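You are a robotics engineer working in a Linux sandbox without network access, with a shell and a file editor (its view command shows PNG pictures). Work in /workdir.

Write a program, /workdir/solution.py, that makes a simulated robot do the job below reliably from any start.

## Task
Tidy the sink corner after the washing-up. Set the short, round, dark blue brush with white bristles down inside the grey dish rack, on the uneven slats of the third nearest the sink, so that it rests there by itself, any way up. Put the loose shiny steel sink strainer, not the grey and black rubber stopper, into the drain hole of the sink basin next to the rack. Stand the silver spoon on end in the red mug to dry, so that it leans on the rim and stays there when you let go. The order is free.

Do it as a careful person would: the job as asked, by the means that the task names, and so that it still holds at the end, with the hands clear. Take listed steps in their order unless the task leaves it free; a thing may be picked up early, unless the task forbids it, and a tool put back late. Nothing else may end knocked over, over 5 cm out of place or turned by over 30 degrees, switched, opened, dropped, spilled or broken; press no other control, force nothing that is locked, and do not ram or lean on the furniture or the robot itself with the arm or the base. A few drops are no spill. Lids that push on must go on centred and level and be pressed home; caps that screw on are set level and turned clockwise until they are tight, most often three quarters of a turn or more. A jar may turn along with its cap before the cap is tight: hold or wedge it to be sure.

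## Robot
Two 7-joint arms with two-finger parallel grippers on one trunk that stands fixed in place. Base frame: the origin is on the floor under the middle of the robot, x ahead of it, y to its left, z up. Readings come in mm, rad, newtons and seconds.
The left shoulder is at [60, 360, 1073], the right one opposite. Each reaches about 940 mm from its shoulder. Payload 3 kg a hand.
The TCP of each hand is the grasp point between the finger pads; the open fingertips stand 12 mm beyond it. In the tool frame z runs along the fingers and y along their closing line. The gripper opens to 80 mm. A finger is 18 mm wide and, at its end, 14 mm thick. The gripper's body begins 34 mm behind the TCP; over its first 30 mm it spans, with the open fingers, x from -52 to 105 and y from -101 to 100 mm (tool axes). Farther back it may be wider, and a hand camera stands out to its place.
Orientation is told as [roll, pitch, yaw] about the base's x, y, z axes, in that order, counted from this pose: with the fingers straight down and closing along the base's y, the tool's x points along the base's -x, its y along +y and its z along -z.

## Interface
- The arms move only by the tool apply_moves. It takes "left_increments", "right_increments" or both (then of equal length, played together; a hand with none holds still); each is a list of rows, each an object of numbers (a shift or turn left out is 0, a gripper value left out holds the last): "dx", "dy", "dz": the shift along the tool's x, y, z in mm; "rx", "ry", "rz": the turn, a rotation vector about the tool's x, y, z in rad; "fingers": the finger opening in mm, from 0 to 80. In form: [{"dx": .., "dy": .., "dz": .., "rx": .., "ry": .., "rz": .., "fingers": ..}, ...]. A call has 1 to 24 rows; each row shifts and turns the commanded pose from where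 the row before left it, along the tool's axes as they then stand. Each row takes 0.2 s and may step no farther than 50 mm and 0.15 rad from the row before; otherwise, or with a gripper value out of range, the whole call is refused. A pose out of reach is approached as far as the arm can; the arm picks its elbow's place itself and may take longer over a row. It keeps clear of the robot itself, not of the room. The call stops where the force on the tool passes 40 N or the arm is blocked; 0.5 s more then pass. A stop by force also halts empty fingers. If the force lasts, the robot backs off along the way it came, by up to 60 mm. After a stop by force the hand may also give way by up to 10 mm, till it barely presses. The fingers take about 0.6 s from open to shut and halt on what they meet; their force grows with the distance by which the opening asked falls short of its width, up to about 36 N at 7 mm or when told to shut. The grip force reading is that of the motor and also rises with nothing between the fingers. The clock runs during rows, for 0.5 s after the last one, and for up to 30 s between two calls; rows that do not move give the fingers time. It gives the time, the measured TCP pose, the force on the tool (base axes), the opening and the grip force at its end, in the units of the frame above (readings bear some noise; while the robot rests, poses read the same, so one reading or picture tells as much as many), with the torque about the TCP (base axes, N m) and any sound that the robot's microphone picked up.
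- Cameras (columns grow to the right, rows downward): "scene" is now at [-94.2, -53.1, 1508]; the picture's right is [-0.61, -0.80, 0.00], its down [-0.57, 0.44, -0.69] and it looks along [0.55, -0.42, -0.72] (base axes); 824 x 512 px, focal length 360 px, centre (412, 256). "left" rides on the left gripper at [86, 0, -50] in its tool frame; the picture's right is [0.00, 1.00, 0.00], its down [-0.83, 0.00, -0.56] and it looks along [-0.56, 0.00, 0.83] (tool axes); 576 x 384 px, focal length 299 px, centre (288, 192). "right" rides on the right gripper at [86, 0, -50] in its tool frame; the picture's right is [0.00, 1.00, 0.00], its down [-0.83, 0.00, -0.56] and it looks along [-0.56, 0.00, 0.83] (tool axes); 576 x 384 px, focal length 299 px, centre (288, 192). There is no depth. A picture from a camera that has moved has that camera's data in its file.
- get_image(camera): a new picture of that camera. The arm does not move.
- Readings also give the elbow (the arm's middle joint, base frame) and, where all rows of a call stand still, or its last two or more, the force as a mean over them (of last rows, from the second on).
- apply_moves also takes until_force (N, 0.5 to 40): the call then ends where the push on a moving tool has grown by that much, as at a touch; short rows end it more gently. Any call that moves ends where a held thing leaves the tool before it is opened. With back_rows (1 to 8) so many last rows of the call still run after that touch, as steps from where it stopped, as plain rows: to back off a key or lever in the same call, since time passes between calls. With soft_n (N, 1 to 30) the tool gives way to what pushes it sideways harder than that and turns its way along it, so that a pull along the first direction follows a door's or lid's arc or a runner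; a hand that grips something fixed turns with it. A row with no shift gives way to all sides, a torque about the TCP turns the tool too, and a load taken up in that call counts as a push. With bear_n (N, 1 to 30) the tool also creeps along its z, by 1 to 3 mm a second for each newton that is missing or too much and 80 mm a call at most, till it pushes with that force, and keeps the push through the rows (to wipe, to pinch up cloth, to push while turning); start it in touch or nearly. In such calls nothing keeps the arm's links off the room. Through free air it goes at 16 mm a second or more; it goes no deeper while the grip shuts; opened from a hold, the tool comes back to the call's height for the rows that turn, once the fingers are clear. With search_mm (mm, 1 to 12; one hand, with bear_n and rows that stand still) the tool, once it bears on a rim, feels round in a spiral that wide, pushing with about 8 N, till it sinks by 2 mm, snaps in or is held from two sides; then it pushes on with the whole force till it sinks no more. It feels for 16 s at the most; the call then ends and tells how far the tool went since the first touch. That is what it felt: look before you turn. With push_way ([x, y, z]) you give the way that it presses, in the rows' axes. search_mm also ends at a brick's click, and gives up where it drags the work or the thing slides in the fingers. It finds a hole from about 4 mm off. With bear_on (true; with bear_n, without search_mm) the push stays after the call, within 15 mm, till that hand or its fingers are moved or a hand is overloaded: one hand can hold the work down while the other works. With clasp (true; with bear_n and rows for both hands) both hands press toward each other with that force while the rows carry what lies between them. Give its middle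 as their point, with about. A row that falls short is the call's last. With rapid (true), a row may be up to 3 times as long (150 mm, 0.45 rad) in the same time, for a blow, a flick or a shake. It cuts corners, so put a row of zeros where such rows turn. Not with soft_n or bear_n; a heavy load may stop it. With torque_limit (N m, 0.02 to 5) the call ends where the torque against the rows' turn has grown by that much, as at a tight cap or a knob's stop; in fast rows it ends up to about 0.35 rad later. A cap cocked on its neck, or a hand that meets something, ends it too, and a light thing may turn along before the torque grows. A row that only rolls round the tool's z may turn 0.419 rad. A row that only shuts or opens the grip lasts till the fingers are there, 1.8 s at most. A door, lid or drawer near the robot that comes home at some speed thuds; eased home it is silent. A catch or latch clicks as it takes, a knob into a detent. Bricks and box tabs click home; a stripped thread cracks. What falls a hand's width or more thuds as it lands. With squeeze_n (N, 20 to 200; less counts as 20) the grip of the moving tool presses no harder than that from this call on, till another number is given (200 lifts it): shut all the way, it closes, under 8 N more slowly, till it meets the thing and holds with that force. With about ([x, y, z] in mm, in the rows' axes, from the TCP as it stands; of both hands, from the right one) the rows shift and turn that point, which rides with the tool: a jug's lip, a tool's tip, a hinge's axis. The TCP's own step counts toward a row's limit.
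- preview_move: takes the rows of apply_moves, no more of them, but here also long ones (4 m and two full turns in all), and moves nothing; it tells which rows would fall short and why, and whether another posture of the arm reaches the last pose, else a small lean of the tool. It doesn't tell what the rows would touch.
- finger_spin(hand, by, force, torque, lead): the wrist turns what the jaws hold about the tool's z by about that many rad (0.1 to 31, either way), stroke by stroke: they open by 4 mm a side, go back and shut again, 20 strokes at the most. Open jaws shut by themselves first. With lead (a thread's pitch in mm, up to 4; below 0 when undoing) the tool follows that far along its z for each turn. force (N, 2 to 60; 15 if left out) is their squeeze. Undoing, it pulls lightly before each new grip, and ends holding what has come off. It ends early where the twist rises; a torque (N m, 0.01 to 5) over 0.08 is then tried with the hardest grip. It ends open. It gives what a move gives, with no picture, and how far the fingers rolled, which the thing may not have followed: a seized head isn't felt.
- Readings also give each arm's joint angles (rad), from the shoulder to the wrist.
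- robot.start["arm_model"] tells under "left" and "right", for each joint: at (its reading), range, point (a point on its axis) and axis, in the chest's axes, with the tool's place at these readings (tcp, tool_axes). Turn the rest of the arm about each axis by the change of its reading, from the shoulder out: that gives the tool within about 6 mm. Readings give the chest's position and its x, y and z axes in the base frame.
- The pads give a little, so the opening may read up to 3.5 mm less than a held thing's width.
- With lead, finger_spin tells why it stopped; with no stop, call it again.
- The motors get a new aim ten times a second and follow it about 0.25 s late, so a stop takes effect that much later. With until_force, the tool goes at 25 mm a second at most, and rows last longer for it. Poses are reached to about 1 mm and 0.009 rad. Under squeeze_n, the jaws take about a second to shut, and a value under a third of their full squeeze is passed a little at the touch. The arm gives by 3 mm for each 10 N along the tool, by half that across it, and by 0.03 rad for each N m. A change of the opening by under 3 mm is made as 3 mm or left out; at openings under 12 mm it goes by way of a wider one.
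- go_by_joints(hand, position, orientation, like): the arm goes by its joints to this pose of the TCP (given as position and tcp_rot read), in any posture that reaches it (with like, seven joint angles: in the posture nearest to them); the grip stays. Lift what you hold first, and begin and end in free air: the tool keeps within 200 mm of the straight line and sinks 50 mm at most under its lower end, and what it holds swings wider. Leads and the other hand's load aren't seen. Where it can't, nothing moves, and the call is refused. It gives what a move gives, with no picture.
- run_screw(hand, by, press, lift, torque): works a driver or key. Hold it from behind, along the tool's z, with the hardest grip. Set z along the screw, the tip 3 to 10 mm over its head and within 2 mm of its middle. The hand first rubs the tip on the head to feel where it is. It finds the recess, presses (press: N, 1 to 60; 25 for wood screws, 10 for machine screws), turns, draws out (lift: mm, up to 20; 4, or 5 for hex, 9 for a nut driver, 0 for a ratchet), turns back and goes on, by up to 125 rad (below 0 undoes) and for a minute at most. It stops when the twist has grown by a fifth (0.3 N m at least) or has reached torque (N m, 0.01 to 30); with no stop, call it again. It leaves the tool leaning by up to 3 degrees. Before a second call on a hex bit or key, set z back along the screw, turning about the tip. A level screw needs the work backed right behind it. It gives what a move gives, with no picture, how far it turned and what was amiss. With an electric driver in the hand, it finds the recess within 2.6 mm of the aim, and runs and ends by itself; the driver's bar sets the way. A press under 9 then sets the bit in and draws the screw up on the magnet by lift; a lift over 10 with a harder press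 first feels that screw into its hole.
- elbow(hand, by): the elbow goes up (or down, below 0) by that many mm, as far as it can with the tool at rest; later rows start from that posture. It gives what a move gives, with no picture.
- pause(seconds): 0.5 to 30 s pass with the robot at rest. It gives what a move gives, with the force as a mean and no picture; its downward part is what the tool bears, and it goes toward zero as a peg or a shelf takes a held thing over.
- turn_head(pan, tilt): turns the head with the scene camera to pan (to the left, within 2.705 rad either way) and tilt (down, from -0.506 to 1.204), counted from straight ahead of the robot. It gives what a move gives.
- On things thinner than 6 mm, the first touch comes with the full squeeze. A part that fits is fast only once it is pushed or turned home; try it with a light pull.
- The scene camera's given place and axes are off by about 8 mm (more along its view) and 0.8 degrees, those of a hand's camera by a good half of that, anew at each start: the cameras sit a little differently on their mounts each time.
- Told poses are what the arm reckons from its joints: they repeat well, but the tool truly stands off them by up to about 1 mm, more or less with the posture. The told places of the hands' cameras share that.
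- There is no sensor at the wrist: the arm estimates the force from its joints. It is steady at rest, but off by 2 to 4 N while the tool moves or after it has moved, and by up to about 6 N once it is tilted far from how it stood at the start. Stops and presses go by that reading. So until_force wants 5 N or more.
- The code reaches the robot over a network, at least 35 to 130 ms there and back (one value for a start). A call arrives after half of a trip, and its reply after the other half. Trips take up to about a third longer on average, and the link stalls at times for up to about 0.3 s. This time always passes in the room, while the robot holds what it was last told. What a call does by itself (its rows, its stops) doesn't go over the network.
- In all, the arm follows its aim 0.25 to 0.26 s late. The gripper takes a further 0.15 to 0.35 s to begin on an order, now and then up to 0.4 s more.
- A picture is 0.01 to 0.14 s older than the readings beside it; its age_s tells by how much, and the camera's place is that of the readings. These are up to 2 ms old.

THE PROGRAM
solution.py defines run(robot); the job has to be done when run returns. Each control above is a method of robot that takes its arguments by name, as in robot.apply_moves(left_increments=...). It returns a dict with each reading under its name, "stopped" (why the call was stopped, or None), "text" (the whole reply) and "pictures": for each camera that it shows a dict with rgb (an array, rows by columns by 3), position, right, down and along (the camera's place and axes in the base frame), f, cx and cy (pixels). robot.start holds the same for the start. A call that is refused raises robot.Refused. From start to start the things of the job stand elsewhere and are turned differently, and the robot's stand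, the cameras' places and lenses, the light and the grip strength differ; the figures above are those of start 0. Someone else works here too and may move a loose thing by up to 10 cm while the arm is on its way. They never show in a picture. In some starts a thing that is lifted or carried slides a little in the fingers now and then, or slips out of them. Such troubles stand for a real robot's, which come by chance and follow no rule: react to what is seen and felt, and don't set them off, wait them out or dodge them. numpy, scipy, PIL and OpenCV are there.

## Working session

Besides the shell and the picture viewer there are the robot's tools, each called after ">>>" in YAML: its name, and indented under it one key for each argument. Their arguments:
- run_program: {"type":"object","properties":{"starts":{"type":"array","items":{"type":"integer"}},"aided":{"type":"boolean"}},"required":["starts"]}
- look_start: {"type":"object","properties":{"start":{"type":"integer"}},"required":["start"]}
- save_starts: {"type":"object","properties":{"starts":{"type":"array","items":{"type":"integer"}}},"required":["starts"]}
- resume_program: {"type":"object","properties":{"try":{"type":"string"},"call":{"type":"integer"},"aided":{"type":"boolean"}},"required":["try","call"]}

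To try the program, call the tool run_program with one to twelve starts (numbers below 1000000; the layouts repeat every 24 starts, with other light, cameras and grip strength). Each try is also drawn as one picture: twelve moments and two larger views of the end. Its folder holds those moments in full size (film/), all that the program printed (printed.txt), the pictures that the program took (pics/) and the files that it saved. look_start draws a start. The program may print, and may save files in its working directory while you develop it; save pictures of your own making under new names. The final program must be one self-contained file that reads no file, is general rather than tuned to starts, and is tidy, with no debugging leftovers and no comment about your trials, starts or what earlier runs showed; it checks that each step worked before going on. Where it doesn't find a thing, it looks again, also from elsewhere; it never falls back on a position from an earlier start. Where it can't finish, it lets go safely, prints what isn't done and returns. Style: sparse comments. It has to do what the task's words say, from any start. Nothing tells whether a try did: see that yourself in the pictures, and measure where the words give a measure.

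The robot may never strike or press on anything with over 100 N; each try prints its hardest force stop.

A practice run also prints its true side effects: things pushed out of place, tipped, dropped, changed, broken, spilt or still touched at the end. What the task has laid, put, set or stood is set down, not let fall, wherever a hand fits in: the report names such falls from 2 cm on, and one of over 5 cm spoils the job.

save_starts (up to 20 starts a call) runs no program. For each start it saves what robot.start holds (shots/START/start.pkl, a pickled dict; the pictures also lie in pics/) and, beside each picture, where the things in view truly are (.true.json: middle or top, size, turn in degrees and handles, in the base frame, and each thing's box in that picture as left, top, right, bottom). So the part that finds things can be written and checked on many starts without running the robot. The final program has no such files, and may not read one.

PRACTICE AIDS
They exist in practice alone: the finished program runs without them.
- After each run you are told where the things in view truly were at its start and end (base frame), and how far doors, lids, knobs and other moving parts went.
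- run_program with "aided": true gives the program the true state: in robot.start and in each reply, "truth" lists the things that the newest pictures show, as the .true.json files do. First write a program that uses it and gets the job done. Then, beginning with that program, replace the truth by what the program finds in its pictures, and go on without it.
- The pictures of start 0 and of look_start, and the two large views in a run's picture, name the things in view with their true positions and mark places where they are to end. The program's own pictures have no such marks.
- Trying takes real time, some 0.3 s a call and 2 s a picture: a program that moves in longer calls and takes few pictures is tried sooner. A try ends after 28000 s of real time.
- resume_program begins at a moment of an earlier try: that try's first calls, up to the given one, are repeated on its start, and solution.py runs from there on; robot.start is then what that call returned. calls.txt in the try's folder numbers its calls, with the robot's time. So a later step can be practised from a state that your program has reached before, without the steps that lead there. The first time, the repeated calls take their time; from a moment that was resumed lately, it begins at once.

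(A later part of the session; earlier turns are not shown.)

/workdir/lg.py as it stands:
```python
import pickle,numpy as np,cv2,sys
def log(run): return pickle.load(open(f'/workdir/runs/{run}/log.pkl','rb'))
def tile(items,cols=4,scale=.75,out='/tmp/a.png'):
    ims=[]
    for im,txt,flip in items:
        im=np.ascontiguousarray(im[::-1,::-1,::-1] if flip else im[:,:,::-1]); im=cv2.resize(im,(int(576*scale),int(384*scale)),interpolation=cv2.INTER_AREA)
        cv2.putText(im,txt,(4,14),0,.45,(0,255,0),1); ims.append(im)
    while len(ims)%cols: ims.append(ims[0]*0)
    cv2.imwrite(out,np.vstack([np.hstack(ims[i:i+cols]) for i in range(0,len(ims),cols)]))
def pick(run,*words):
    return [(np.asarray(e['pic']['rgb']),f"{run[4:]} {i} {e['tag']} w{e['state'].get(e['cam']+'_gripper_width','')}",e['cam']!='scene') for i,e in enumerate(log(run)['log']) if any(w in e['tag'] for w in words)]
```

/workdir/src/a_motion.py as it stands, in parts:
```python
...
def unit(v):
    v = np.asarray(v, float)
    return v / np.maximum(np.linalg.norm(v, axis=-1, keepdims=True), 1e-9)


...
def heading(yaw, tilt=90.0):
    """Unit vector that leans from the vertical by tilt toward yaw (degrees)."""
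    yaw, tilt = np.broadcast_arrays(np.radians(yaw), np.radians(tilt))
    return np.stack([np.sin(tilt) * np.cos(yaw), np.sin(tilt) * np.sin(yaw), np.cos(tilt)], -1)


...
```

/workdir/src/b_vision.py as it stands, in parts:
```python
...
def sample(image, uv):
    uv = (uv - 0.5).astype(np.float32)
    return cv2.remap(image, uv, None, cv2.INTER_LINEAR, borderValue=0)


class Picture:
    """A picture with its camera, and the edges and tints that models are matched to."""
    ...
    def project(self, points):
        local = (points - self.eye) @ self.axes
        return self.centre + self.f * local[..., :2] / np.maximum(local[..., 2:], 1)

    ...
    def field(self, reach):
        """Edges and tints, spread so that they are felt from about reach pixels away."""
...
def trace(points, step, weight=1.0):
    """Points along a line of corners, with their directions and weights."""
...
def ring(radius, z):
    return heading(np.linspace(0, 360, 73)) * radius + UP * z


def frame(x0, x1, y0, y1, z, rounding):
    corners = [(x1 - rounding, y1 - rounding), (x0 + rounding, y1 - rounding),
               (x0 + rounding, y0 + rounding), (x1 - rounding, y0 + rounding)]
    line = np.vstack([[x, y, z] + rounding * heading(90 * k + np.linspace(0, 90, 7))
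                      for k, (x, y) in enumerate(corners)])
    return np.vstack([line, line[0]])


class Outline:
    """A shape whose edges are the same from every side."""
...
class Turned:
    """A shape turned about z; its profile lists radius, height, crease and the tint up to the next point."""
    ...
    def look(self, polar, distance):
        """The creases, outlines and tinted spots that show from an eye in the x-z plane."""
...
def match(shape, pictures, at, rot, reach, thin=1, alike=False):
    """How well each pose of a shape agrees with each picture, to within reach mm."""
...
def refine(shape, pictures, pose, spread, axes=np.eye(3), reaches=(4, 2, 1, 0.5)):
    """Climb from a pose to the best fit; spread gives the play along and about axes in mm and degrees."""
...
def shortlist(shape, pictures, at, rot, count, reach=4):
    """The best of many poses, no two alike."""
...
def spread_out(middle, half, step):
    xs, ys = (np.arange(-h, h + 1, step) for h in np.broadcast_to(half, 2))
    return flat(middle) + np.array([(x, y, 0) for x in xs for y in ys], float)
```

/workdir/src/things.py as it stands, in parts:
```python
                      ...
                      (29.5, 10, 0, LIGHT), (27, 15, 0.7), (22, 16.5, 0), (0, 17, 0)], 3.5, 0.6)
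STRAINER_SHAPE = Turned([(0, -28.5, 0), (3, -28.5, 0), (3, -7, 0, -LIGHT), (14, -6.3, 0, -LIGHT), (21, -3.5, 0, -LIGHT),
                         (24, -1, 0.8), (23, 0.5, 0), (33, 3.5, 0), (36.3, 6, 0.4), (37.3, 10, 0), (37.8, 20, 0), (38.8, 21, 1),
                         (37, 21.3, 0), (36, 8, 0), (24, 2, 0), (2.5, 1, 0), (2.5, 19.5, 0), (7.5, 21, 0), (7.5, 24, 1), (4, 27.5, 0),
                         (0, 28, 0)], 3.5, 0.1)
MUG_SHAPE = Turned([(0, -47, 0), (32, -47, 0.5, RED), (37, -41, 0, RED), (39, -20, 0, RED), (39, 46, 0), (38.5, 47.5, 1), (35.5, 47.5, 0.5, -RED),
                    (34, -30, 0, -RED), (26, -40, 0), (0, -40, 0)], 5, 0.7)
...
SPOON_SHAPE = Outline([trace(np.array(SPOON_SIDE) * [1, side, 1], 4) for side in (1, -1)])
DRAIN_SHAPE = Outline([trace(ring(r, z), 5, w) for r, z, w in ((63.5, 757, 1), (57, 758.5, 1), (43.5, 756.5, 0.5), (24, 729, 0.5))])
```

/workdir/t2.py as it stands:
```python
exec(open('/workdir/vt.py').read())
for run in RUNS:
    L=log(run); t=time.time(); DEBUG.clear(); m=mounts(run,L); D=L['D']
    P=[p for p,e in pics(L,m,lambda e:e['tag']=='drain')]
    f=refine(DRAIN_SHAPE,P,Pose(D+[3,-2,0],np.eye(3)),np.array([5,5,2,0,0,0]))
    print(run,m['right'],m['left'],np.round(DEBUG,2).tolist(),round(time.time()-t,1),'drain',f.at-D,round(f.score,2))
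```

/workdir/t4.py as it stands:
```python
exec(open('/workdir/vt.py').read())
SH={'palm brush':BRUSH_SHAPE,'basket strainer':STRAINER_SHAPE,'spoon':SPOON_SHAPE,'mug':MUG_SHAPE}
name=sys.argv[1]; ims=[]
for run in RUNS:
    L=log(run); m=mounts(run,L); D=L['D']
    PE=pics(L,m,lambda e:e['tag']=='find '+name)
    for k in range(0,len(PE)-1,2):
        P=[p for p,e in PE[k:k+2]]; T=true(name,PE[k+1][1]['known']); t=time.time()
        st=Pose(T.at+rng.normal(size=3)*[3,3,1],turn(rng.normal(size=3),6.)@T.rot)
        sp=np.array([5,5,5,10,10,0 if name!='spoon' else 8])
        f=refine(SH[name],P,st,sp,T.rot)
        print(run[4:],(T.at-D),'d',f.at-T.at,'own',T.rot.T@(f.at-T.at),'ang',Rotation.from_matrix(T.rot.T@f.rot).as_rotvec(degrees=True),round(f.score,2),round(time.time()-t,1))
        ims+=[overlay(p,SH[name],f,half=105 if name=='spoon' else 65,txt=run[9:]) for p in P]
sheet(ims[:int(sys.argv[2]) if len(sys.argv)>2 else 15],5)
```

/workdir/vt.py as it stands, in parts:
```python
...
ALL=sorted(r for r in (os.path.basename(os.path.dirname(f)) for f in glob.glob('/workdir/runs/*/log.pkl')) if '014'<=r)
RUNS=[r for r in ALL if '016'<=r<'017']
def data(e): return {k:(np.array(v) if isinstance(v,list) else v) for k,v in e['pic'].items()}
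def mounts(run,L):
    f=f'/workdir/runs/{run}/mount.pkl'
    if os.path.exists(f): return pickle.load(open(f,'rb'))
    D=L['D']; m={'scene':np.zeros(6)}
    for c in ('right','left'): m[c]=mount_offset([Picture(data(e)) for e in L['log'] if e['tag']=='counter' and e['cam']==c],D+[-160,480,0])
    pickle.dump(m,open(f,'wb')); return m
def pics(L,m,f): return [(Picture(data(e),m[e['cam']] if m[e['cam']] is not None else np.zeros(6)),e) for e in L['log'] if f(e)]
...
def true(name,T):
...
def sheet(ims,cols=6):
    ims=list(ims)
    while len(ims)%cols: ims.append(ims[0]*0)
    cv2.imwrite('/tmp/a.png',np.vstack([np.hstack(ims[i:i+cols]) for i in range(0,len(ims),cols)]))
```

View /tmp/a.png

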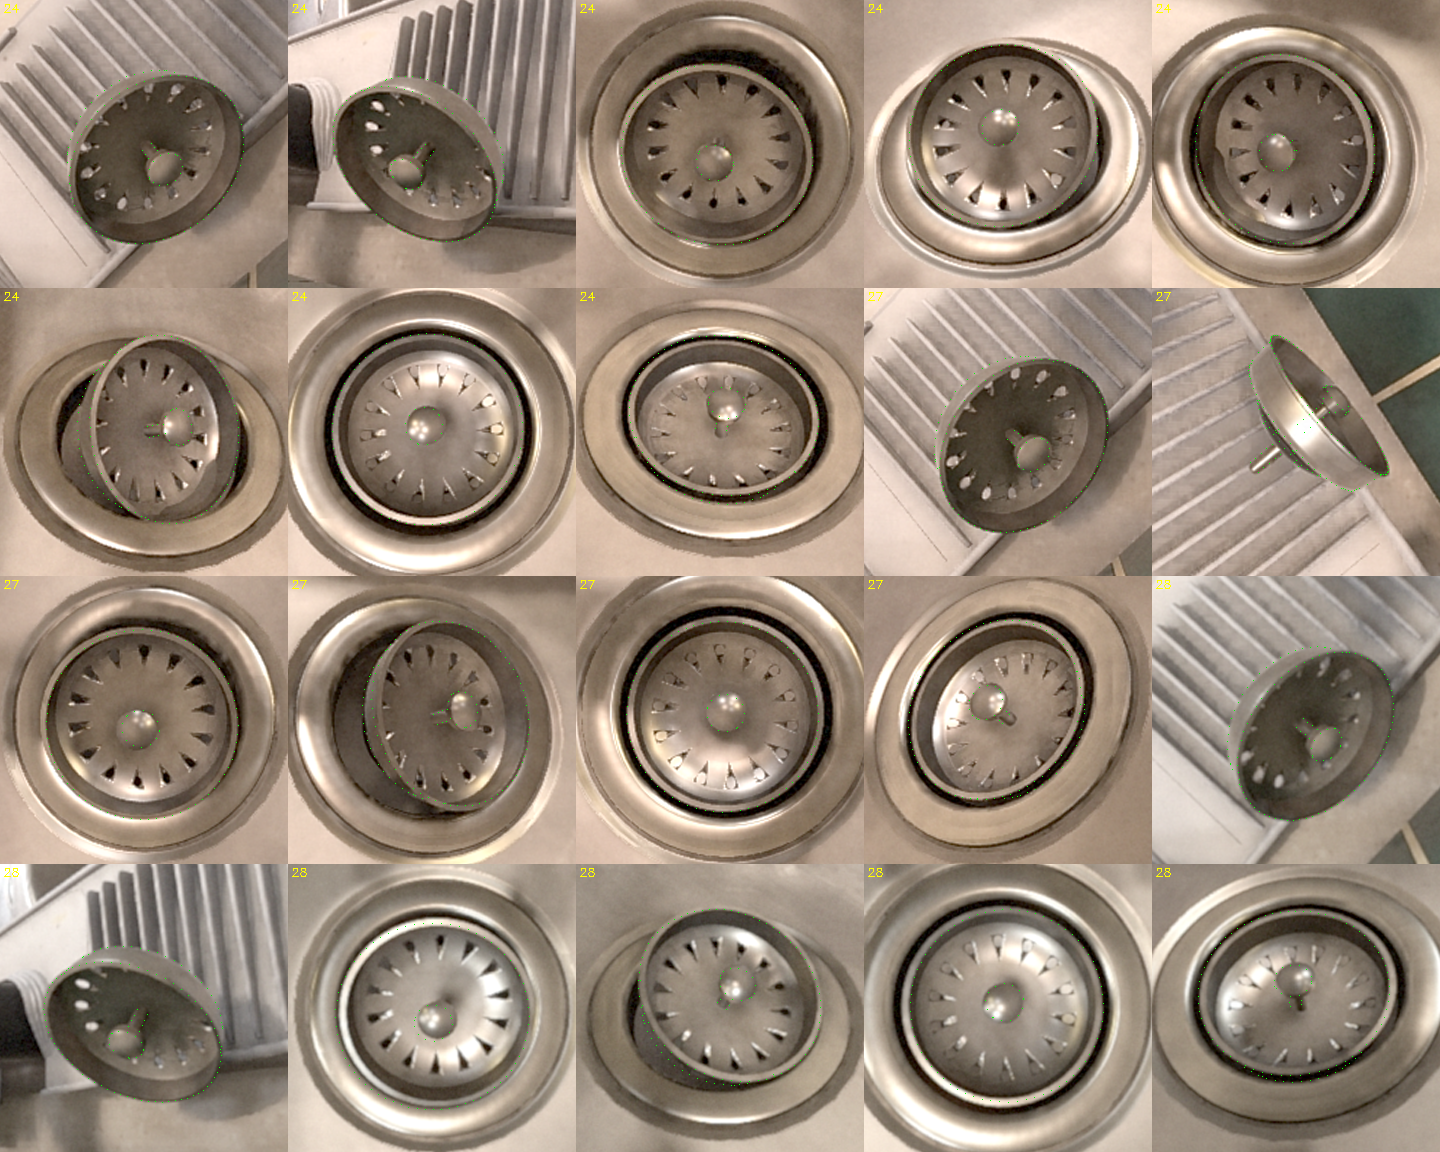

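```bash
cd /workdir && cat > tomo.py <<'E'
exec(open('/workdir/vt.py').read())
def tomo(items,rs,hs):
    acc=np.zeros((len(hs),len(rs)))
    a=heading(np.arange(0,360,6.)); tg=np.cross(UP,a)
    for P,T in items:
        pts=rs[None,:,None,None]*a+hs[:,None,None,None]*UP; w=T.at+pts@T.rot.T
        uv=P.project(w); d=unit(P.project(w+tg@T.rot.T*.1)-uv)
        e=sample(P.field(.6)[0],uv.reshape(-1,len(a),2)).reshape(uv.shape)
        acc+=(e[...,0]*(d[...,1]**2-d[...,0]**2)-e[...,1]*2*d[...,0]*d[...,1]).mean(-1)
    return acc/len(items)
def draw(acc,rs,hs,k):
    im=cv2.applyColorMap((255*np.clip(acc[::-1]/acc.max(),0,1)).astype(np.uint8),cv2.COLORMAP_INFERNO); im=cv2.resize(im,None,fx=k,fy=k,interpolation=cv2.INTER_NEAREST)
    mx=(acc==cv2.dilate(acc,np.ones((5,5))))&(acc>.3*acc.max())
    print([(float(rs[j]),float(hs[i]),round(float(acc[i,j]),2)) for i,j in sorted(zip(*np.nonzero(mx)),key=lambda t:-acc[t])][:10])
    return im
I={k:[] for k in ('mat','in','drain','mug')}
for run in RUNS:
    L=log(run); m=mounts(run,L); D=L['D']
    for P,e in pics(L,m,lambda e:e['tag'] in('find basket strainer','outer basket strainer','near basket strainer','left basket strainer')):
        T=true('basket strainer',e['known']); I['mat' if T.at[2]>900 else 'in'].append((P,T))
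    I['drain']+=[(P,Pose(D+UP*740,np.eye(3))) for P,e in pics(L,m,lambda e:e['tag']=='drain')]
    I['mug']+=[(P,true('mug',e['known'])) for P,e in pics(L,m,lambda e:e['tag']=='find mug')]
rs=np.arange(2,46,.5); hs=np.arange(-10,32,.5); ims=[draw(tomo(I[k],rs,hs),rs,hs,5) for k in ('mat','in')]
r2=np.arange(2,72,.5); h2=np.arange(-18,24,.5); ims.append(draw(tomo(I['drain'],r2,h2),r2,h2,5))
r3=np.arange(20,48,.5); h3=np.arange(-54,56,.5); b=draw(tomo(I['mug'],r3,h3),r3,h3,2); ims.append(cv2.resize(b,(110,420)))
cv2.imwrite('/tmp/a.png',np.hstack(ims))
E
python tomo.py
```

```text
[(38.5, 21.0, 0.37), (6.0, 19.5, 0.2), (8.0, 24.0, 0.19), (36.5, 8.5, 0.19), (6.5, 21.0, 0.19), (25.5, 21.5, 0.16), (29.0, 21.5, 0.15), (2.0, 27.0, 0.15), (20.0, 21.5, 0.14), (13.5, -5.5, 0.13)]
[(39.5, 20.5, 0.47), (36.5, 9.0, 0.44), (37.0, 21.0, 0.43), (43.0, 20.5, 0.37), (8.0, 23.5, 0.33), (42.5, 1.0, 0.32), (45.0, 4.5, 0.3), (45.5, 2.0, 0.3), (34.5, 4.0, 0.24)]
[(43.0, 15.5, 0.64), (26.5, -3.5, 0.6), (24.0, -11.5, 0.6), (26.0, -7.5, 0.58), (41.0, 3.5, 0.56), (42.0, 21.5, 0.55), (57.5, 19.5, 0.54), (4.0, -12.5, 0.54), (23.5, 1.0, 0.52), (63.5, 19.5, 0.51)]
[(37.5, 46.5, 0.52), (38.5, 49.0, 0.51), (35.5, -52.5, 0.37), (26.5, 20.0, 0.35), (26.0, 22.5, 0.35), (30.0, 31.0, 0.33), (34.0, -40.0, 0.31), (33.5, -37.5, 0.31), (39.0, -38.0, 0.29), (32.5, -27.5, 0.28)]
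```

View /tmp/a.png

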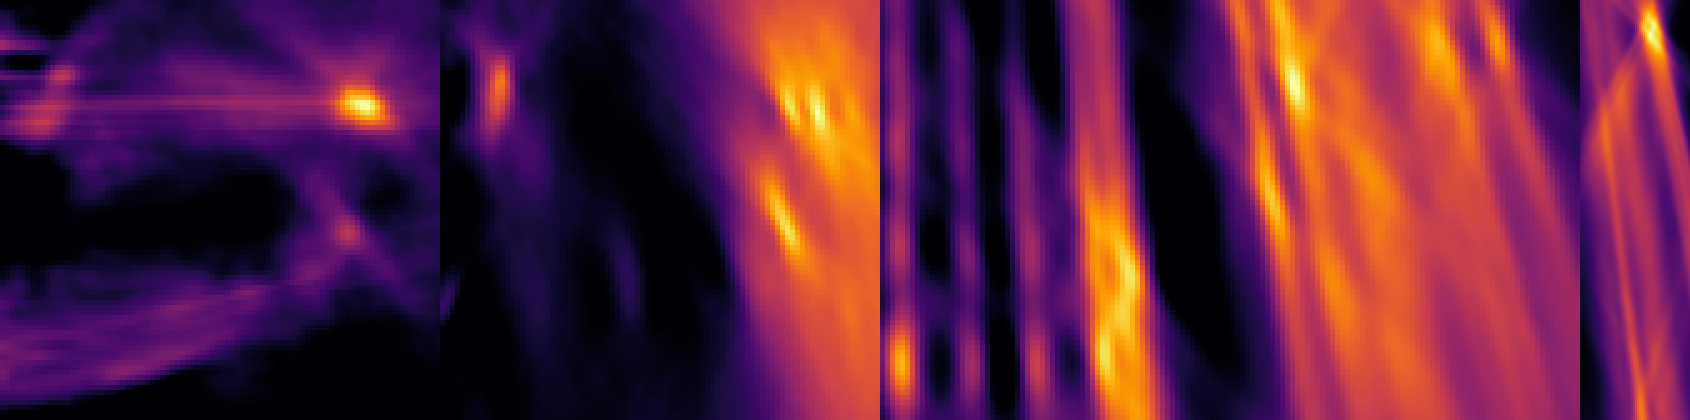

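```bash
cd /workdir && python - <<'E'
s=open('src/things.py').read()
i=s.index('STRAINER_SHAPE'); j=s.index('MUG_SHAPE')
s=s[:i]+'''STRAINER_SHAPE = Turned([(0, -28.5, 0), (3, -28.5, 0), (3, -7, 0, -LIGHT), (14, -6.3, 0, -LIGHT), (21, -3.5, 0, -LIGHT),
                         (24, -1, 0.8), (23, 0.5, 0), (33, 3.5, 0), (36.8, 6.5, 0), (37.6, 10, 0), (38, 19.5, 0), (39.2, 20.7, 1),
                         (37, 21.2, 0.6), (36.4, 8.8, 0.8), (24, 2, 0), (2.5, 1, 0), (2.5, 19.3, 0), (6.5, 20.5, 0), (7.9, 23.5, 2.5), (6, 26.5, 0),
                         (0, 28, 0)], 3.5, 0.1)
'''+s[j:]
i=s.index('DRAIN_SHAPE')
s=s[:i]+'''DRAIN_SHAPE = Outline([trace(ring(r, z), 5) for r, z in ((63.5, 759.5), (57.5, 759.5), (43, 755.5), (24, 728.5), (4, 727.5))])
'''
open('src/things.py','w').write(s)
E
python t2.py | sed 's/.*drain/drain/' | tr '\n' ' '; python t4.py 'basket strainer' 20 | sed 's/own.*ang/ang/'
```

```text
drain [ 1.3 -1.   0.3] 0.66 drain [ 0.1  0.2 -0.4] 0.64 drain [ 0.6 -0.6  0.1] 0.66 drain [-0.9  0.3  0.2] 0.64 drain [-0.2  0.1 -0.1] 0.6 drain [0.6 0.8 0.4] 0.58 drain [0.3 0.1 0.1] 0.67 drain [-0.4  1.3 -0.5] 0.64 start24 [263. -46. 951.] d [-0.4 -1.6  1.1] ang [ 0.5  0.7 -1.6] 0.48 0.1
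start24 [  0.  -2. 755.] d [ 0.2 -0.2  0.8] ang [-0.3 -1.1  2.6] 0.56 0.2
start24 [ -2.   4. 752.] d [-0.2 -1.3  0.3] ang [-2.   2.1  4.2] 0.55 0.1
start24 [  1.   1. 735.] d [ 0.1 -1.4  0.8] ang [-0.4 -0.5 -4.2] 0.63 0.1
start27 [262. -46. 951.] d [ 1.2 -0.2 -0.6] ang [0.5 0.8 1.9] 0.45 0.1
start27 [  0.   1. 755.] d [0.1 0.  0.2] ang [-0.5 -0.5  2.3] 0.55 0.1
start27 [  0.   0. 735.] d [ 0.5  0.1 -0.1] ang [-0.3 -0.7 -4.7] 0.62 0.1
start28 [262. -46. 951.] d [ 0.8 -0.9 -0.2] ang [0.5 0.1 3.4] 0.49 0.1
start28 [  0.   1. 755.] d [ 1.1 -1.4  0.9] ang [-1.4 -0.5  3.6] 0.58 0.1
start28 [  0.   0. 735.] d [ 0.9 -0.6  0.2] ang [-1.3 -0.7  1.5] 0.58 0.1
start31 [262. -46. 951.] d [-0.5 -0.2  0.2] ang [0.5 0.6 3.5] 0.47 0.2
start31 [  1.   0. 756.] d [-0.4  0.4 -0.1] ang [-0.3 -2.   1.9] 0.59 0.1
start31 [ -1.   0. 735.] d [-0.1  0.1  0.3] ang [-0.3  0.7  4.5] 0.65 0.1
start32 [263. -46. 951.] d [-0.3 -1.  -0.6] ang [ 0.4  0.1 -4.4] 0.48 0.1
start32 [  1.   1. 755.] d [-0.8  0.4  0.2] ang [-0.4  0.6 -4.3] 0.53 0.1
start32 [  1.   1. 735.] d [-0.5 -0.3 -0.3] ang [ 0.  -1.1 -1. ] 0.59 0.1
start35 [262. -46. 951.] d [-0.3  0.3  0.4] ang [0.7 1.2 4.8] 0.42 0.1
start35 [  0.  -1. 755.] d [-0.   0.8  0.2] ang [-0.3  0.1  1.5] 0.55 0.1
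start35 [  0.  -1. 735.] d [0.2 0.2 0.7] ang [-0.9  0.1  0.9] 0.56 0.1
start38 [262. -46. 951.] d [ 0.6 -0.2  0.2] ang [0.5 0.8 1. ] 0.47 0.1
start38 [  0.   0. 755.] d [0.9 0.1 0.8] ang [-0.1 -1.9 -0.4] 0.6 0.1
start38 [ -1.  -1. 735.] d [ 1.  -0.6  0.5] ang [-0.3 -0.8 -2.4] 0.63 0.1
start47 [262. -46. 951.] d [ 0.2  0.6 -0.7] ang [ 0.6  0.6 -4.8] 0.47 0.1
start47 [  0.   2. 755.] d [-0.4  0.  -0.1] ang [-0.5 -1.   1.1] 0.61 0.1
start47 [  0.   1. 735.] d [-0.4  0.1 -0.4] ang [ 0.1 -0.2  3.6] 0.62 0.1
```

```bash
cd /workdir && python t4.py 'mug' 5 | sed 's/own.*ang/ang/'; cp /tmp/a.png /tmp/b.png; python t4.py spoon 15| sed 's/ d .*own/ own/'; python -c "
import cv2,numpy as np
cv2.imwrite('/tmp/a.png',np.vstack([cv2.imread('/tmp/b.png'),cv2.imread('/tmp/a.png')]))"
```

```text
start24 [-169.2  362.8  957. ] d [-0.6 -0.7  1.8] ang [0.2 1.2 1.6] 0.61 0.2
start24 [-169.2  362.8  957. ] d [ 2.1  0.5 -0.2] ang [-1.4 -0.8  3.6] 0.61 0.1
start27 [-261.9  336.6  957. ] d [-0.   1.2  0.8] ang [ 0.2 -0.3  3.8] 0.72 0.1
start28 [-252.9  323.2  957. ] d [-2.8 -1.9  1. ] ang [-0.1 -0.1 -4.2] 0.61 0.1
start31 [-210.1  402.8  957. ] d [-1.3 -0.7  0.8] ang [-1.3  0.4 -2.5] 0.67 0.1
start32 [-194.2  283.9  957. ] d [-1.5  1.1  1.4] ang [0.9 0.3 2.7] 0.66 0.1
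start35 [-229.1  283.   957. ] d [ 1.  -1.   1.4] ang [ 0.9 -0.1 -4.7] 0.65 0.1
start35 [-229.1  283.   957. ] d [ 1.  -1.2  1. ] ang [0.7 0.5 2.5] 0.65 0.1
start38 [-224.   365.5  957. ] d [-0.7 -2.2  0.7] ang [-0.6 -1.4  3.8] 0.59 0.1
start47 [-164.9  289.2  957. ] d [-0.9 -1.   0.4] ang [ 0.7 -0.2  1.5] 0.65 0.1
start24 [-177.  527.  919.] own [-0.5 -0.9 -3.3] ang [-7.6 -5.7 -0.9] 0.4 0.1
start24 [-169.  572.  919.] own [-1.7 -0.9 -0.2] ang [ 1.6 -2.  -0.5] 0.4 0.1
start27 [-172.  571.  919.] own [ 0.5  0.1 -0.1] ang [-0.9 -0.3  0.1] 0.49 0.1
start28 [-175.  540.  919.] own [-1.9  1.6  1.1] ang [-2.  -1.3  0.4] 0.42 0.1
start31 [-223.  583.  919.] own [ 0.7 -0.2 -1. ] ang [ 1.  -0.6  0.5] 0.38 0.1
start32 [-180.  469.  919.] own [-0.2  0.2  0.9] ang [-1.1 -0.   0.2] 0.41 0.1
start35 [-217.  588.  919.] own [-1.5  0.4 -0.4] ang [-1.1 -0.2  0.3] 0.51 0.1
start35 [-198.  579.  919.] own [-1.2 -0.1  0.1] ang [ 0.2 -0.1  0.1] 0.53 0.1
start35 [-198.  579.  919.] own [-2.  -0.5  0.9] ang [2.7 0.  0.2] 0.51 0.1
start38 [-241.  642.  919.] own [ 2.6  0.5 -3. ] ang [11.4  2.6  1.5] 0.45 0.1
start47 [-216.  460.  919.] own [-0.2 -0.2 -0. ] ang [-2.  -0.3  0.5] 0.5 0.1
```

View /tmp/a.png

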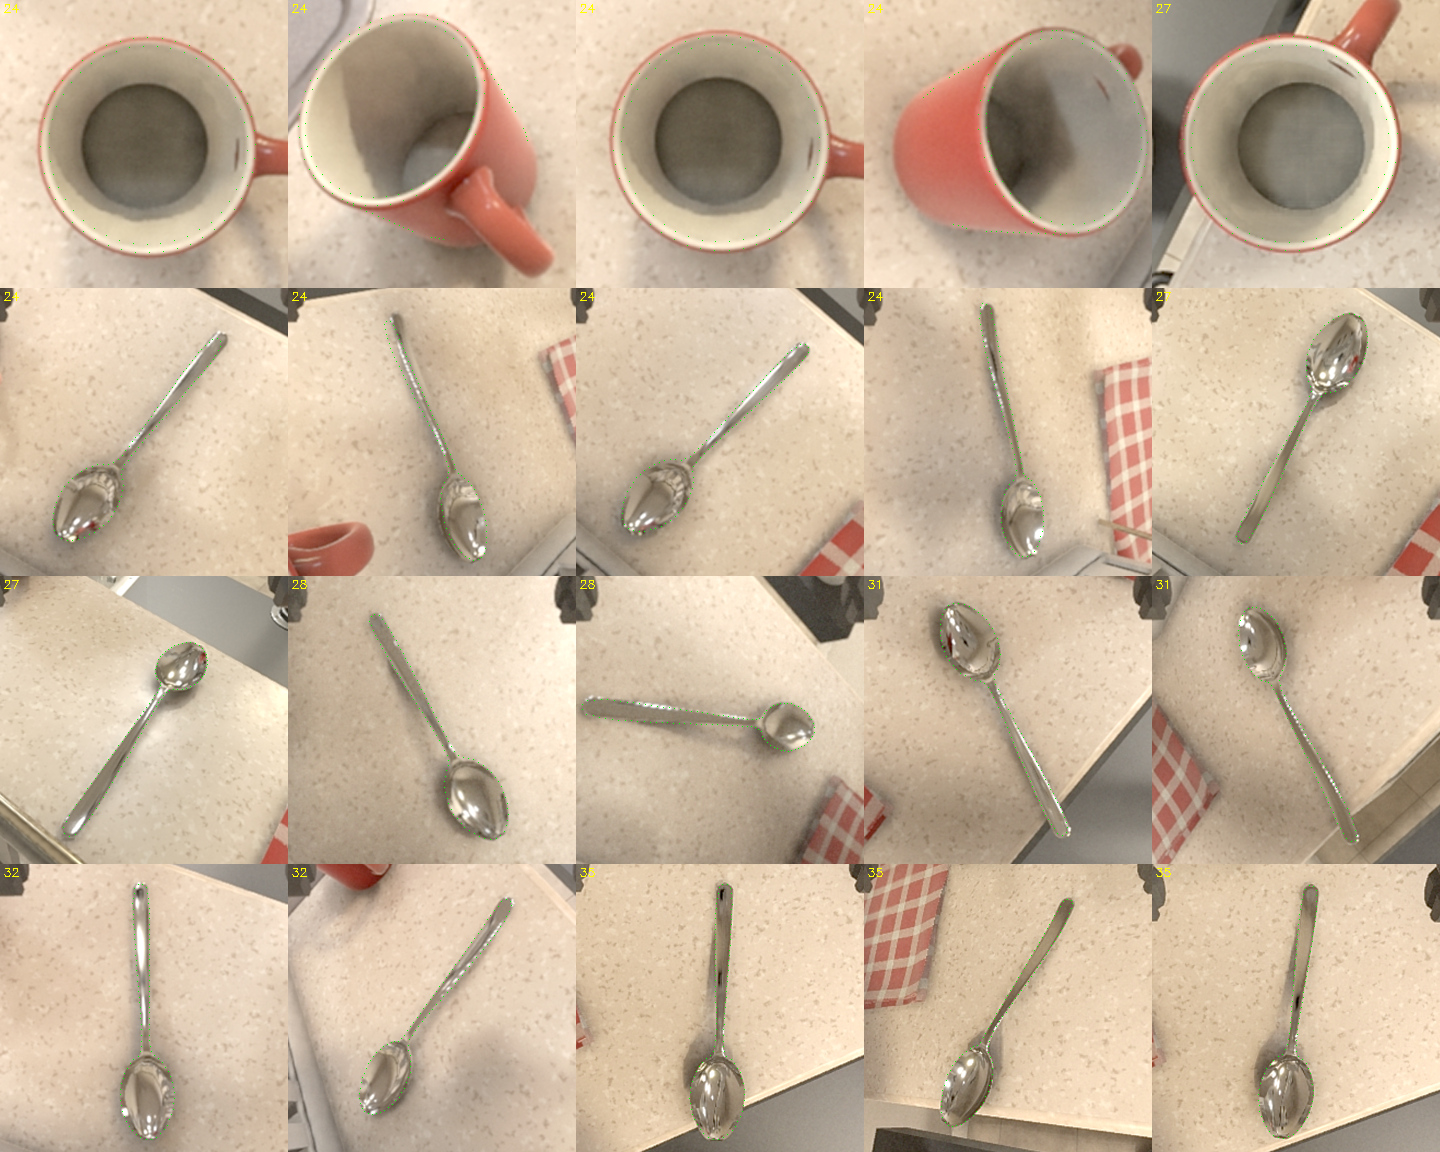

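```bash
cd /workdir && cat > tomo2.py <<'E'
exec(open('/workdir/vt.py').read())
items=[]; mugs=[]
for run in RUNS:
    L=log(run); m=mounts(run,L); D=L['D']
    groups={}
    for P,e in pics(L,m,lambda e:e['tag'] in('find spoon','outer spoon','counter','find mug')):
        if 'spoon' in e['truth'] and e['truth']['spoon']['tilt']<2: groups.setdefault(tuple(e['truth']['spoon']['centre']),[]).append((P,true('spoon',e['truth'])))
        if 'mug' in e['truth'] and e['tag']!='outer spoon': mugs.append((run,P,true('mug',e['truth'])))
    for g in groups.values():
        f=refine(SPOON_SHAPE,[p for p,_ in g],g[0][1],np.array([1,1,0,0,0,1.]),reaches=(1,.5)); items+=[(p,f) for p,_ in g]
print(len(items))
S=np.array(SPOON_SIDE,float)
def sc(S): 
    sh=Outline([trace(S*[1,s,1],2) for s in (1,-1)]); return np.mean([match(sh,[p],f.at[None],f.rot[None],.5)[0,0] for p,f in items])
best=sc(S); print(best)
for step in (1.5,.8,.8,.4,.4):
    for i in range(len(S)):
        for a in ((0,2) if i in(0,len(S)-1) else (1,2)):
            for d in (step,-step):
                T=S.copy(); T[i,a]+=d; v=sc(T)
                if v>best+1e-4: best,S=v,T
    print(best)
print(np.round(S,1).tolist())
exec(open('/workdir/tomo.py').read().split('I={')[0].split("read())",1)[1])
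G={}
for run,P,T in mugs: G.setdefault(run,[]).append((P,T))
it=[]
for g in G.values():
    f=refine(MUG_SHAPE,[p for p,_ in g],g[0][1],np.array([2,2,0,0,0,0.])); it+=[(p,f) for p,_ in g]
r3=np.arange(20,48,.5); h3=np.arange(-54,56,.5); draw(tomo(it,r3,h3),r3,h3,2)
E
time python tomo2.py
```

```text
88
0.3433707857003963
0.3504282485050215
0.3593502090742495
0.3596771091852137
0.36279701236197065
0.36304330895101694
[[-95.3, 0.0, -6.2], [-92.0, 5.5, -7.0], [-80.0, 6.0, -7.5], [-70.0, 5.6, -7.4], [-50.0, 5.1, -4.5], [-25.0, 3.8, 0.2], [0.0, 2.5, 4.9], [15.0, 1.9, 7.8], [26.0, 2.8, 7.1], [33.0, 4.1, 6.0], [38.0, 10.6, 5.3], [46.0, 16.4, 4.0], [56.0, 19.4, 4.0], [65.0, 19.5, 4.0], [76.0, 17.5, 4.0], [86.0, 12.5, 5.5], [92.0, 6.8, 5.9], [93.7, 0.0, 4.8]]
[(38.5, 48.0, 0.26), (36.0, 48.0, 0.24), (35.5, -52.0, 0.19), (35.0, -46.5, 0.19), (38.0, -43.0, 0.17), (34.0, -40.0, 0.15), (26.5, 19.0, 0.14), (27.5, 13.0, 0.13), (31.0, 31.0, 0.13), (34.0, 37.5, 0.12)]
real	0m18.402s
user	0m15.928s
sys	0m2.909s
```

```bash
cd /workdir && python - <<'E'
s=open('src/things.py').read()
i=s.index('MUG_SHAPE'); j=s.index('SPOON_SHAPE')
s=s[:i]+'''MUG_SHAPE = Turned([(0, -47, 0), (33, -47, 0.5, RED), (37.5, -41, 0, RED), (39, -20, 0, RED), (39.3, 46, 0), (39, 47.5, 1),
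                    (36, 47.5, 0.6, -RED), (33.5, -40, 0.4), (0, -40, 0)], 5, 0.7)
SPOON_SIDE = [(-95, 0, -6.5), (-92, 5.3, -7), (-80, 6, -7.5), (-70, 5.7, -7.3), (-50, 5.1, -4.5), (-25, 3.8, 0.2), (0, 2.6, 4.9),
              (15, 2.2, 7.6), (26, 2.7, 7.2), (33, 4.1, 6), (38, 10.6, 5.2), (46, 16.4, 4.2), (56, 19.4, 4), (65, 19.5, 4),
              (76, 17.5, 4.3), (86, 12.5, 5.2), (92, 6.8, 5.6), (94, 0, 5.5)]
'''+s[j:]
open('src/things.py','w').write(s)
E
cat > t5.py <<'E'
exec(open('/workdir/vt.py').read())
ims=[]
for run in RUNS[:6]:
    L=log(run); P=[Picture(data(e)) for e in L['log'] if e['tag']=='first'][0]; ims.append(cv2.resize(np.asarray(P.data['rgb'])[:,:,::-1],None,fx=.8,fy=.8,interpolation=cv2.INTER_AREA))
sheet(ims,2)
E
python t5.py
```

```text
(no output)
```

View /tmp/a.png

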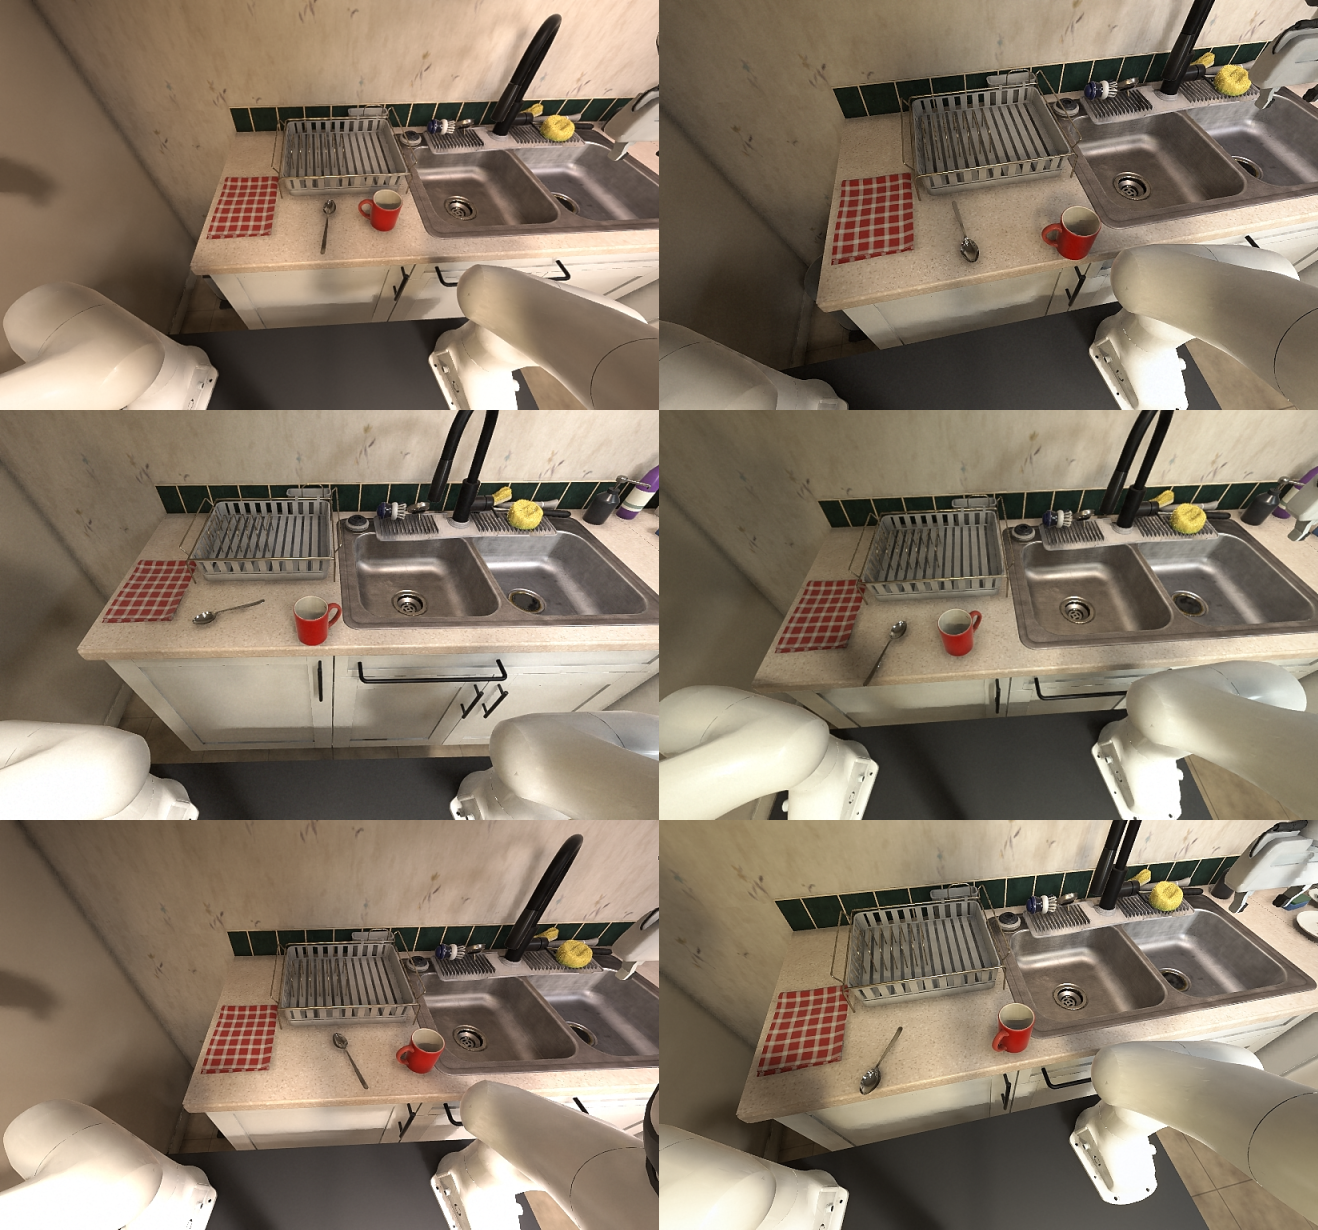

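```bash
cd /workdir && cat >> src/things.py <<'E'
KITCHEN_SHAPE = Outline(
    [trace([(343, -600, 105), (343, 950, 105), (343, 950, 0), (-294, 950, 0), (-294, -600, 0)], 20, 0.7),
     trace([(343, 700, 0), (343, 950, 0)], 20),
     trace(frame(-242, 290, -620, 250, 2, 30)[7:21], 20), trace(frame(-200, 190, -180, 195, 0, 60), 20),
     trace(ring(60, -152), 12), trace(ring(43, -155), 12)],
    [(343, y, 75) for y in range(-100, 940, 60)] + [(243, -189, z) for z in range(60, 300, 20)],
    [-0.3 * LIGHT] * 30)
E
cat > t5.py <<'E'
exec(open('/workdir/vt.py').read())
ims=[]
def findD(P):
    at=spread_out([600,-350,0],(300,600),10)+UP*COUNTER_Z
    c=shortlist(KITCHEN_SHAPE,P,at,np.tile(np.eye(3),(len(at),1,1)),3,12)
    fs=[refine(KITCHEN_SHAPE,P,p,np.array([20,20,15,1,1,1]),reaches=(12,6,3)) for p in c]
    f=max(fs,key=lambda f:f.score); return f,P[0].eye+f.rot.T@(f.at-P[0].eye),sorted([round(f.score,2) for f in fs])[::-1]
for run in ALL:
    L=log(run); D=L['D']
    for P,e in pics(L,{'scene':np.zeros(6)},lambda e:e['tag'] in('first','survey'))[:2]:
        t=time.time(); f,d,s=findD([P]); print(run,e['tag'],f.at-D,d-D,np.array(s).tolist(),round(time.time()-t,1))
        if e['tag']=='first' and len(ims)<2:
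            im=np.asarray(P.data['rgb'])[:,:,::-1].copy()
            for u in P.project(f.at+KITCHEN_SHAPE.look.points@f.rot.T): cv2.circle(im,tuple(int(v) for v in u),1,(0,255,0),-1)
            ims.append(im)
sheet(ims,2)
E
python t5.py
```

```text
014_start0 survey [ 18.   -6.3 919.3] [ 19.7  -4.3 919.5] [0.66, 0.66, 0.4] 0.3
014_start0 survey [ 22.8   1.2 913.5] [ 14.8  -5.2 910.5] [0.65, 0.65, 0.48] 0.2
014_start5 survey [-12.4  -2.1 919.1] [ -5.9  -2.5 926.8] [0.68, 0.49, 0.49] 0.2
014_start5 survey [ -6.9  -7.6 921.6] [ -6.7  -6.1 920.8] [0.63, 0.63, 0.45] 0.2
015_start1 survey [ -5.7 -10.8 910. ] [  6.   -4.5 916.9] [0.64, 0.64, 0.46] 0.2
015_start1 survey [ -1.4 -10.8 910.1] [  4.3  -3.8 909.9] [0.62, 0.62, 0.43] 0.2
015_start14 survey [  7.6 -22.6 914.5] [ 10.9 -14.8 913.7] [0.67, 0.5, 0.47] 0.2
015_start14 survey [  5.8 -11.5 918.5] [ 10.2  -6.4 920.5] [0.65, 0.65, 0.45] 0.2
015_start2 survey [ -9.4  -6.1 920.8] [ -8.1  -8.2 922.9] [0.66, 0.49, 0.45] 0.2
015_start2 survey [ -4.2 -12.  919. ] [ -7.7 -13.7 916. ] [0.58, 0.4, 0.32] 0.2
015_start23 survey [-25.5  -7.9 924.5] [-25.4   0.2 922.1] [0.64, 0.47, 0.41] 0.2
015_start23 survey [-16.8 -22.2 924.2] [-22.9 -18.6 916.1] [0.48, 0.48, 0.39] 0.2
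015_start3 survey [  6.6  10.1 905.5] [ 17.8  16.1 911.5] [0.51, 0.34, 0.34] 0.2
015_start3 survey [  5.   10.9 903.9] [  5.1   5.4 909.2] [0.58, 0.34, 0.34] 0.2
015_start5 survey [-11.5  -2.4 918.2] [ -6.   -3.7 925.2] [0.68, 0.5, 0.49] 0.2
015_start5 survey [ -6.8  -8.  921.2] [ -6.6  -5.7 919.9] [0.63, 0.46, 0.39] 0.2
015_start6 survey [ 11.8   2.3 920.4] [ 12.    7.  917.2] [0.57, 0.56, 0.33] 0.2
015_start6 survey [ 10.1   9.1 924.2] [  6.5  12.4 917.8] [0.61, 0.61, 0.42] 0.2
015_start9 survey [-19.8  -4.9 911. ] [-16.1 -10.9 918.5] [0.66, 0.47, 0.43] 0.2
015_start9 survey [-11.7 -13.9 914.2] [-11.7 -17.7 916.9] [0.61, 0.61, 0.37] 0.2
016_start24 first [ -4.4   3.9 910.7] [ -6.1  -2.5 914.8] [0.65, 0.65, 0.43] 0.2
016_start24 survey [ -7.2  13.5 914. ] [  1.6   8.  927.9] [0.66, 0.66, 0.48] 0.2
016_start27 first [ 11.6  -1.4 902. ] [  9.4  -0.8 899.2] [0.59, 0.59, 0.36] 0.2
016_start27 survey [  3.2  -7.9 902.3] [  9.1  -8.9 909. ] [0.59, 0.59, 0.4] 0.2
016_start28 first [ -3.6   2.5 923.2] [-11.1  -0.8 915.5] [0.67, 0.49, 0.48] 0.2
016_start28 survey [ -5.3   3.9 924.9] [-10.5   0.4 920.2] [0.66, 0.49, 0.46] 0.2
016_start31 first [ -4.6 -14.4 918.6] [ -5.2  -7.6 914. ] [0.66, 0.46, 0.46] 0.2
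016_start31 survey [-10.8 -11.2 920.2] [ -4.3  -5.  923.2] [0.66, 0.47, 0.45] 0.2
016_start32 first [-16.4  -0.9 903.7] [ -5.9  -0.8 913.9] [0.6, 0.6, 0.37] 0.2
016_start32 survey [-12.8   7.8 900.3] [ -3.  -0. 916.] [0.56, 0.56, 0.29] 0.2
016_start35 first [ -5.1   6.5 925.5] [ -6.7   2.7 926.6] [0.65, 0.64, 0.47] 0.2
016_start35 survey [ -3.2   8.9 929.1] [ -5.3   5.2 929.5] [0.63, 0.45, 0.42] 0.2
016_start38 first [  3.3  -4.2 892.2] [  5.5 -14.3 901.2] [0.67, 0.48, 0.48] 0.2
016_start38 survey [  0.7  -2.2 902.1] [ 10.3  -5.  915.5] [0.68, 0.48, 0.48] 0.2
016_start47 first [ -6.3 -14.7 909.3] [ -6.7  -5.2 905.4] [0.62, 0.42, 0.41] 0.2
016_start47 survey [ -7.6 -12.5 910.3] [ -5.   -3.5 910.2] [0.65, 0.47, 0.44] 0.2
```

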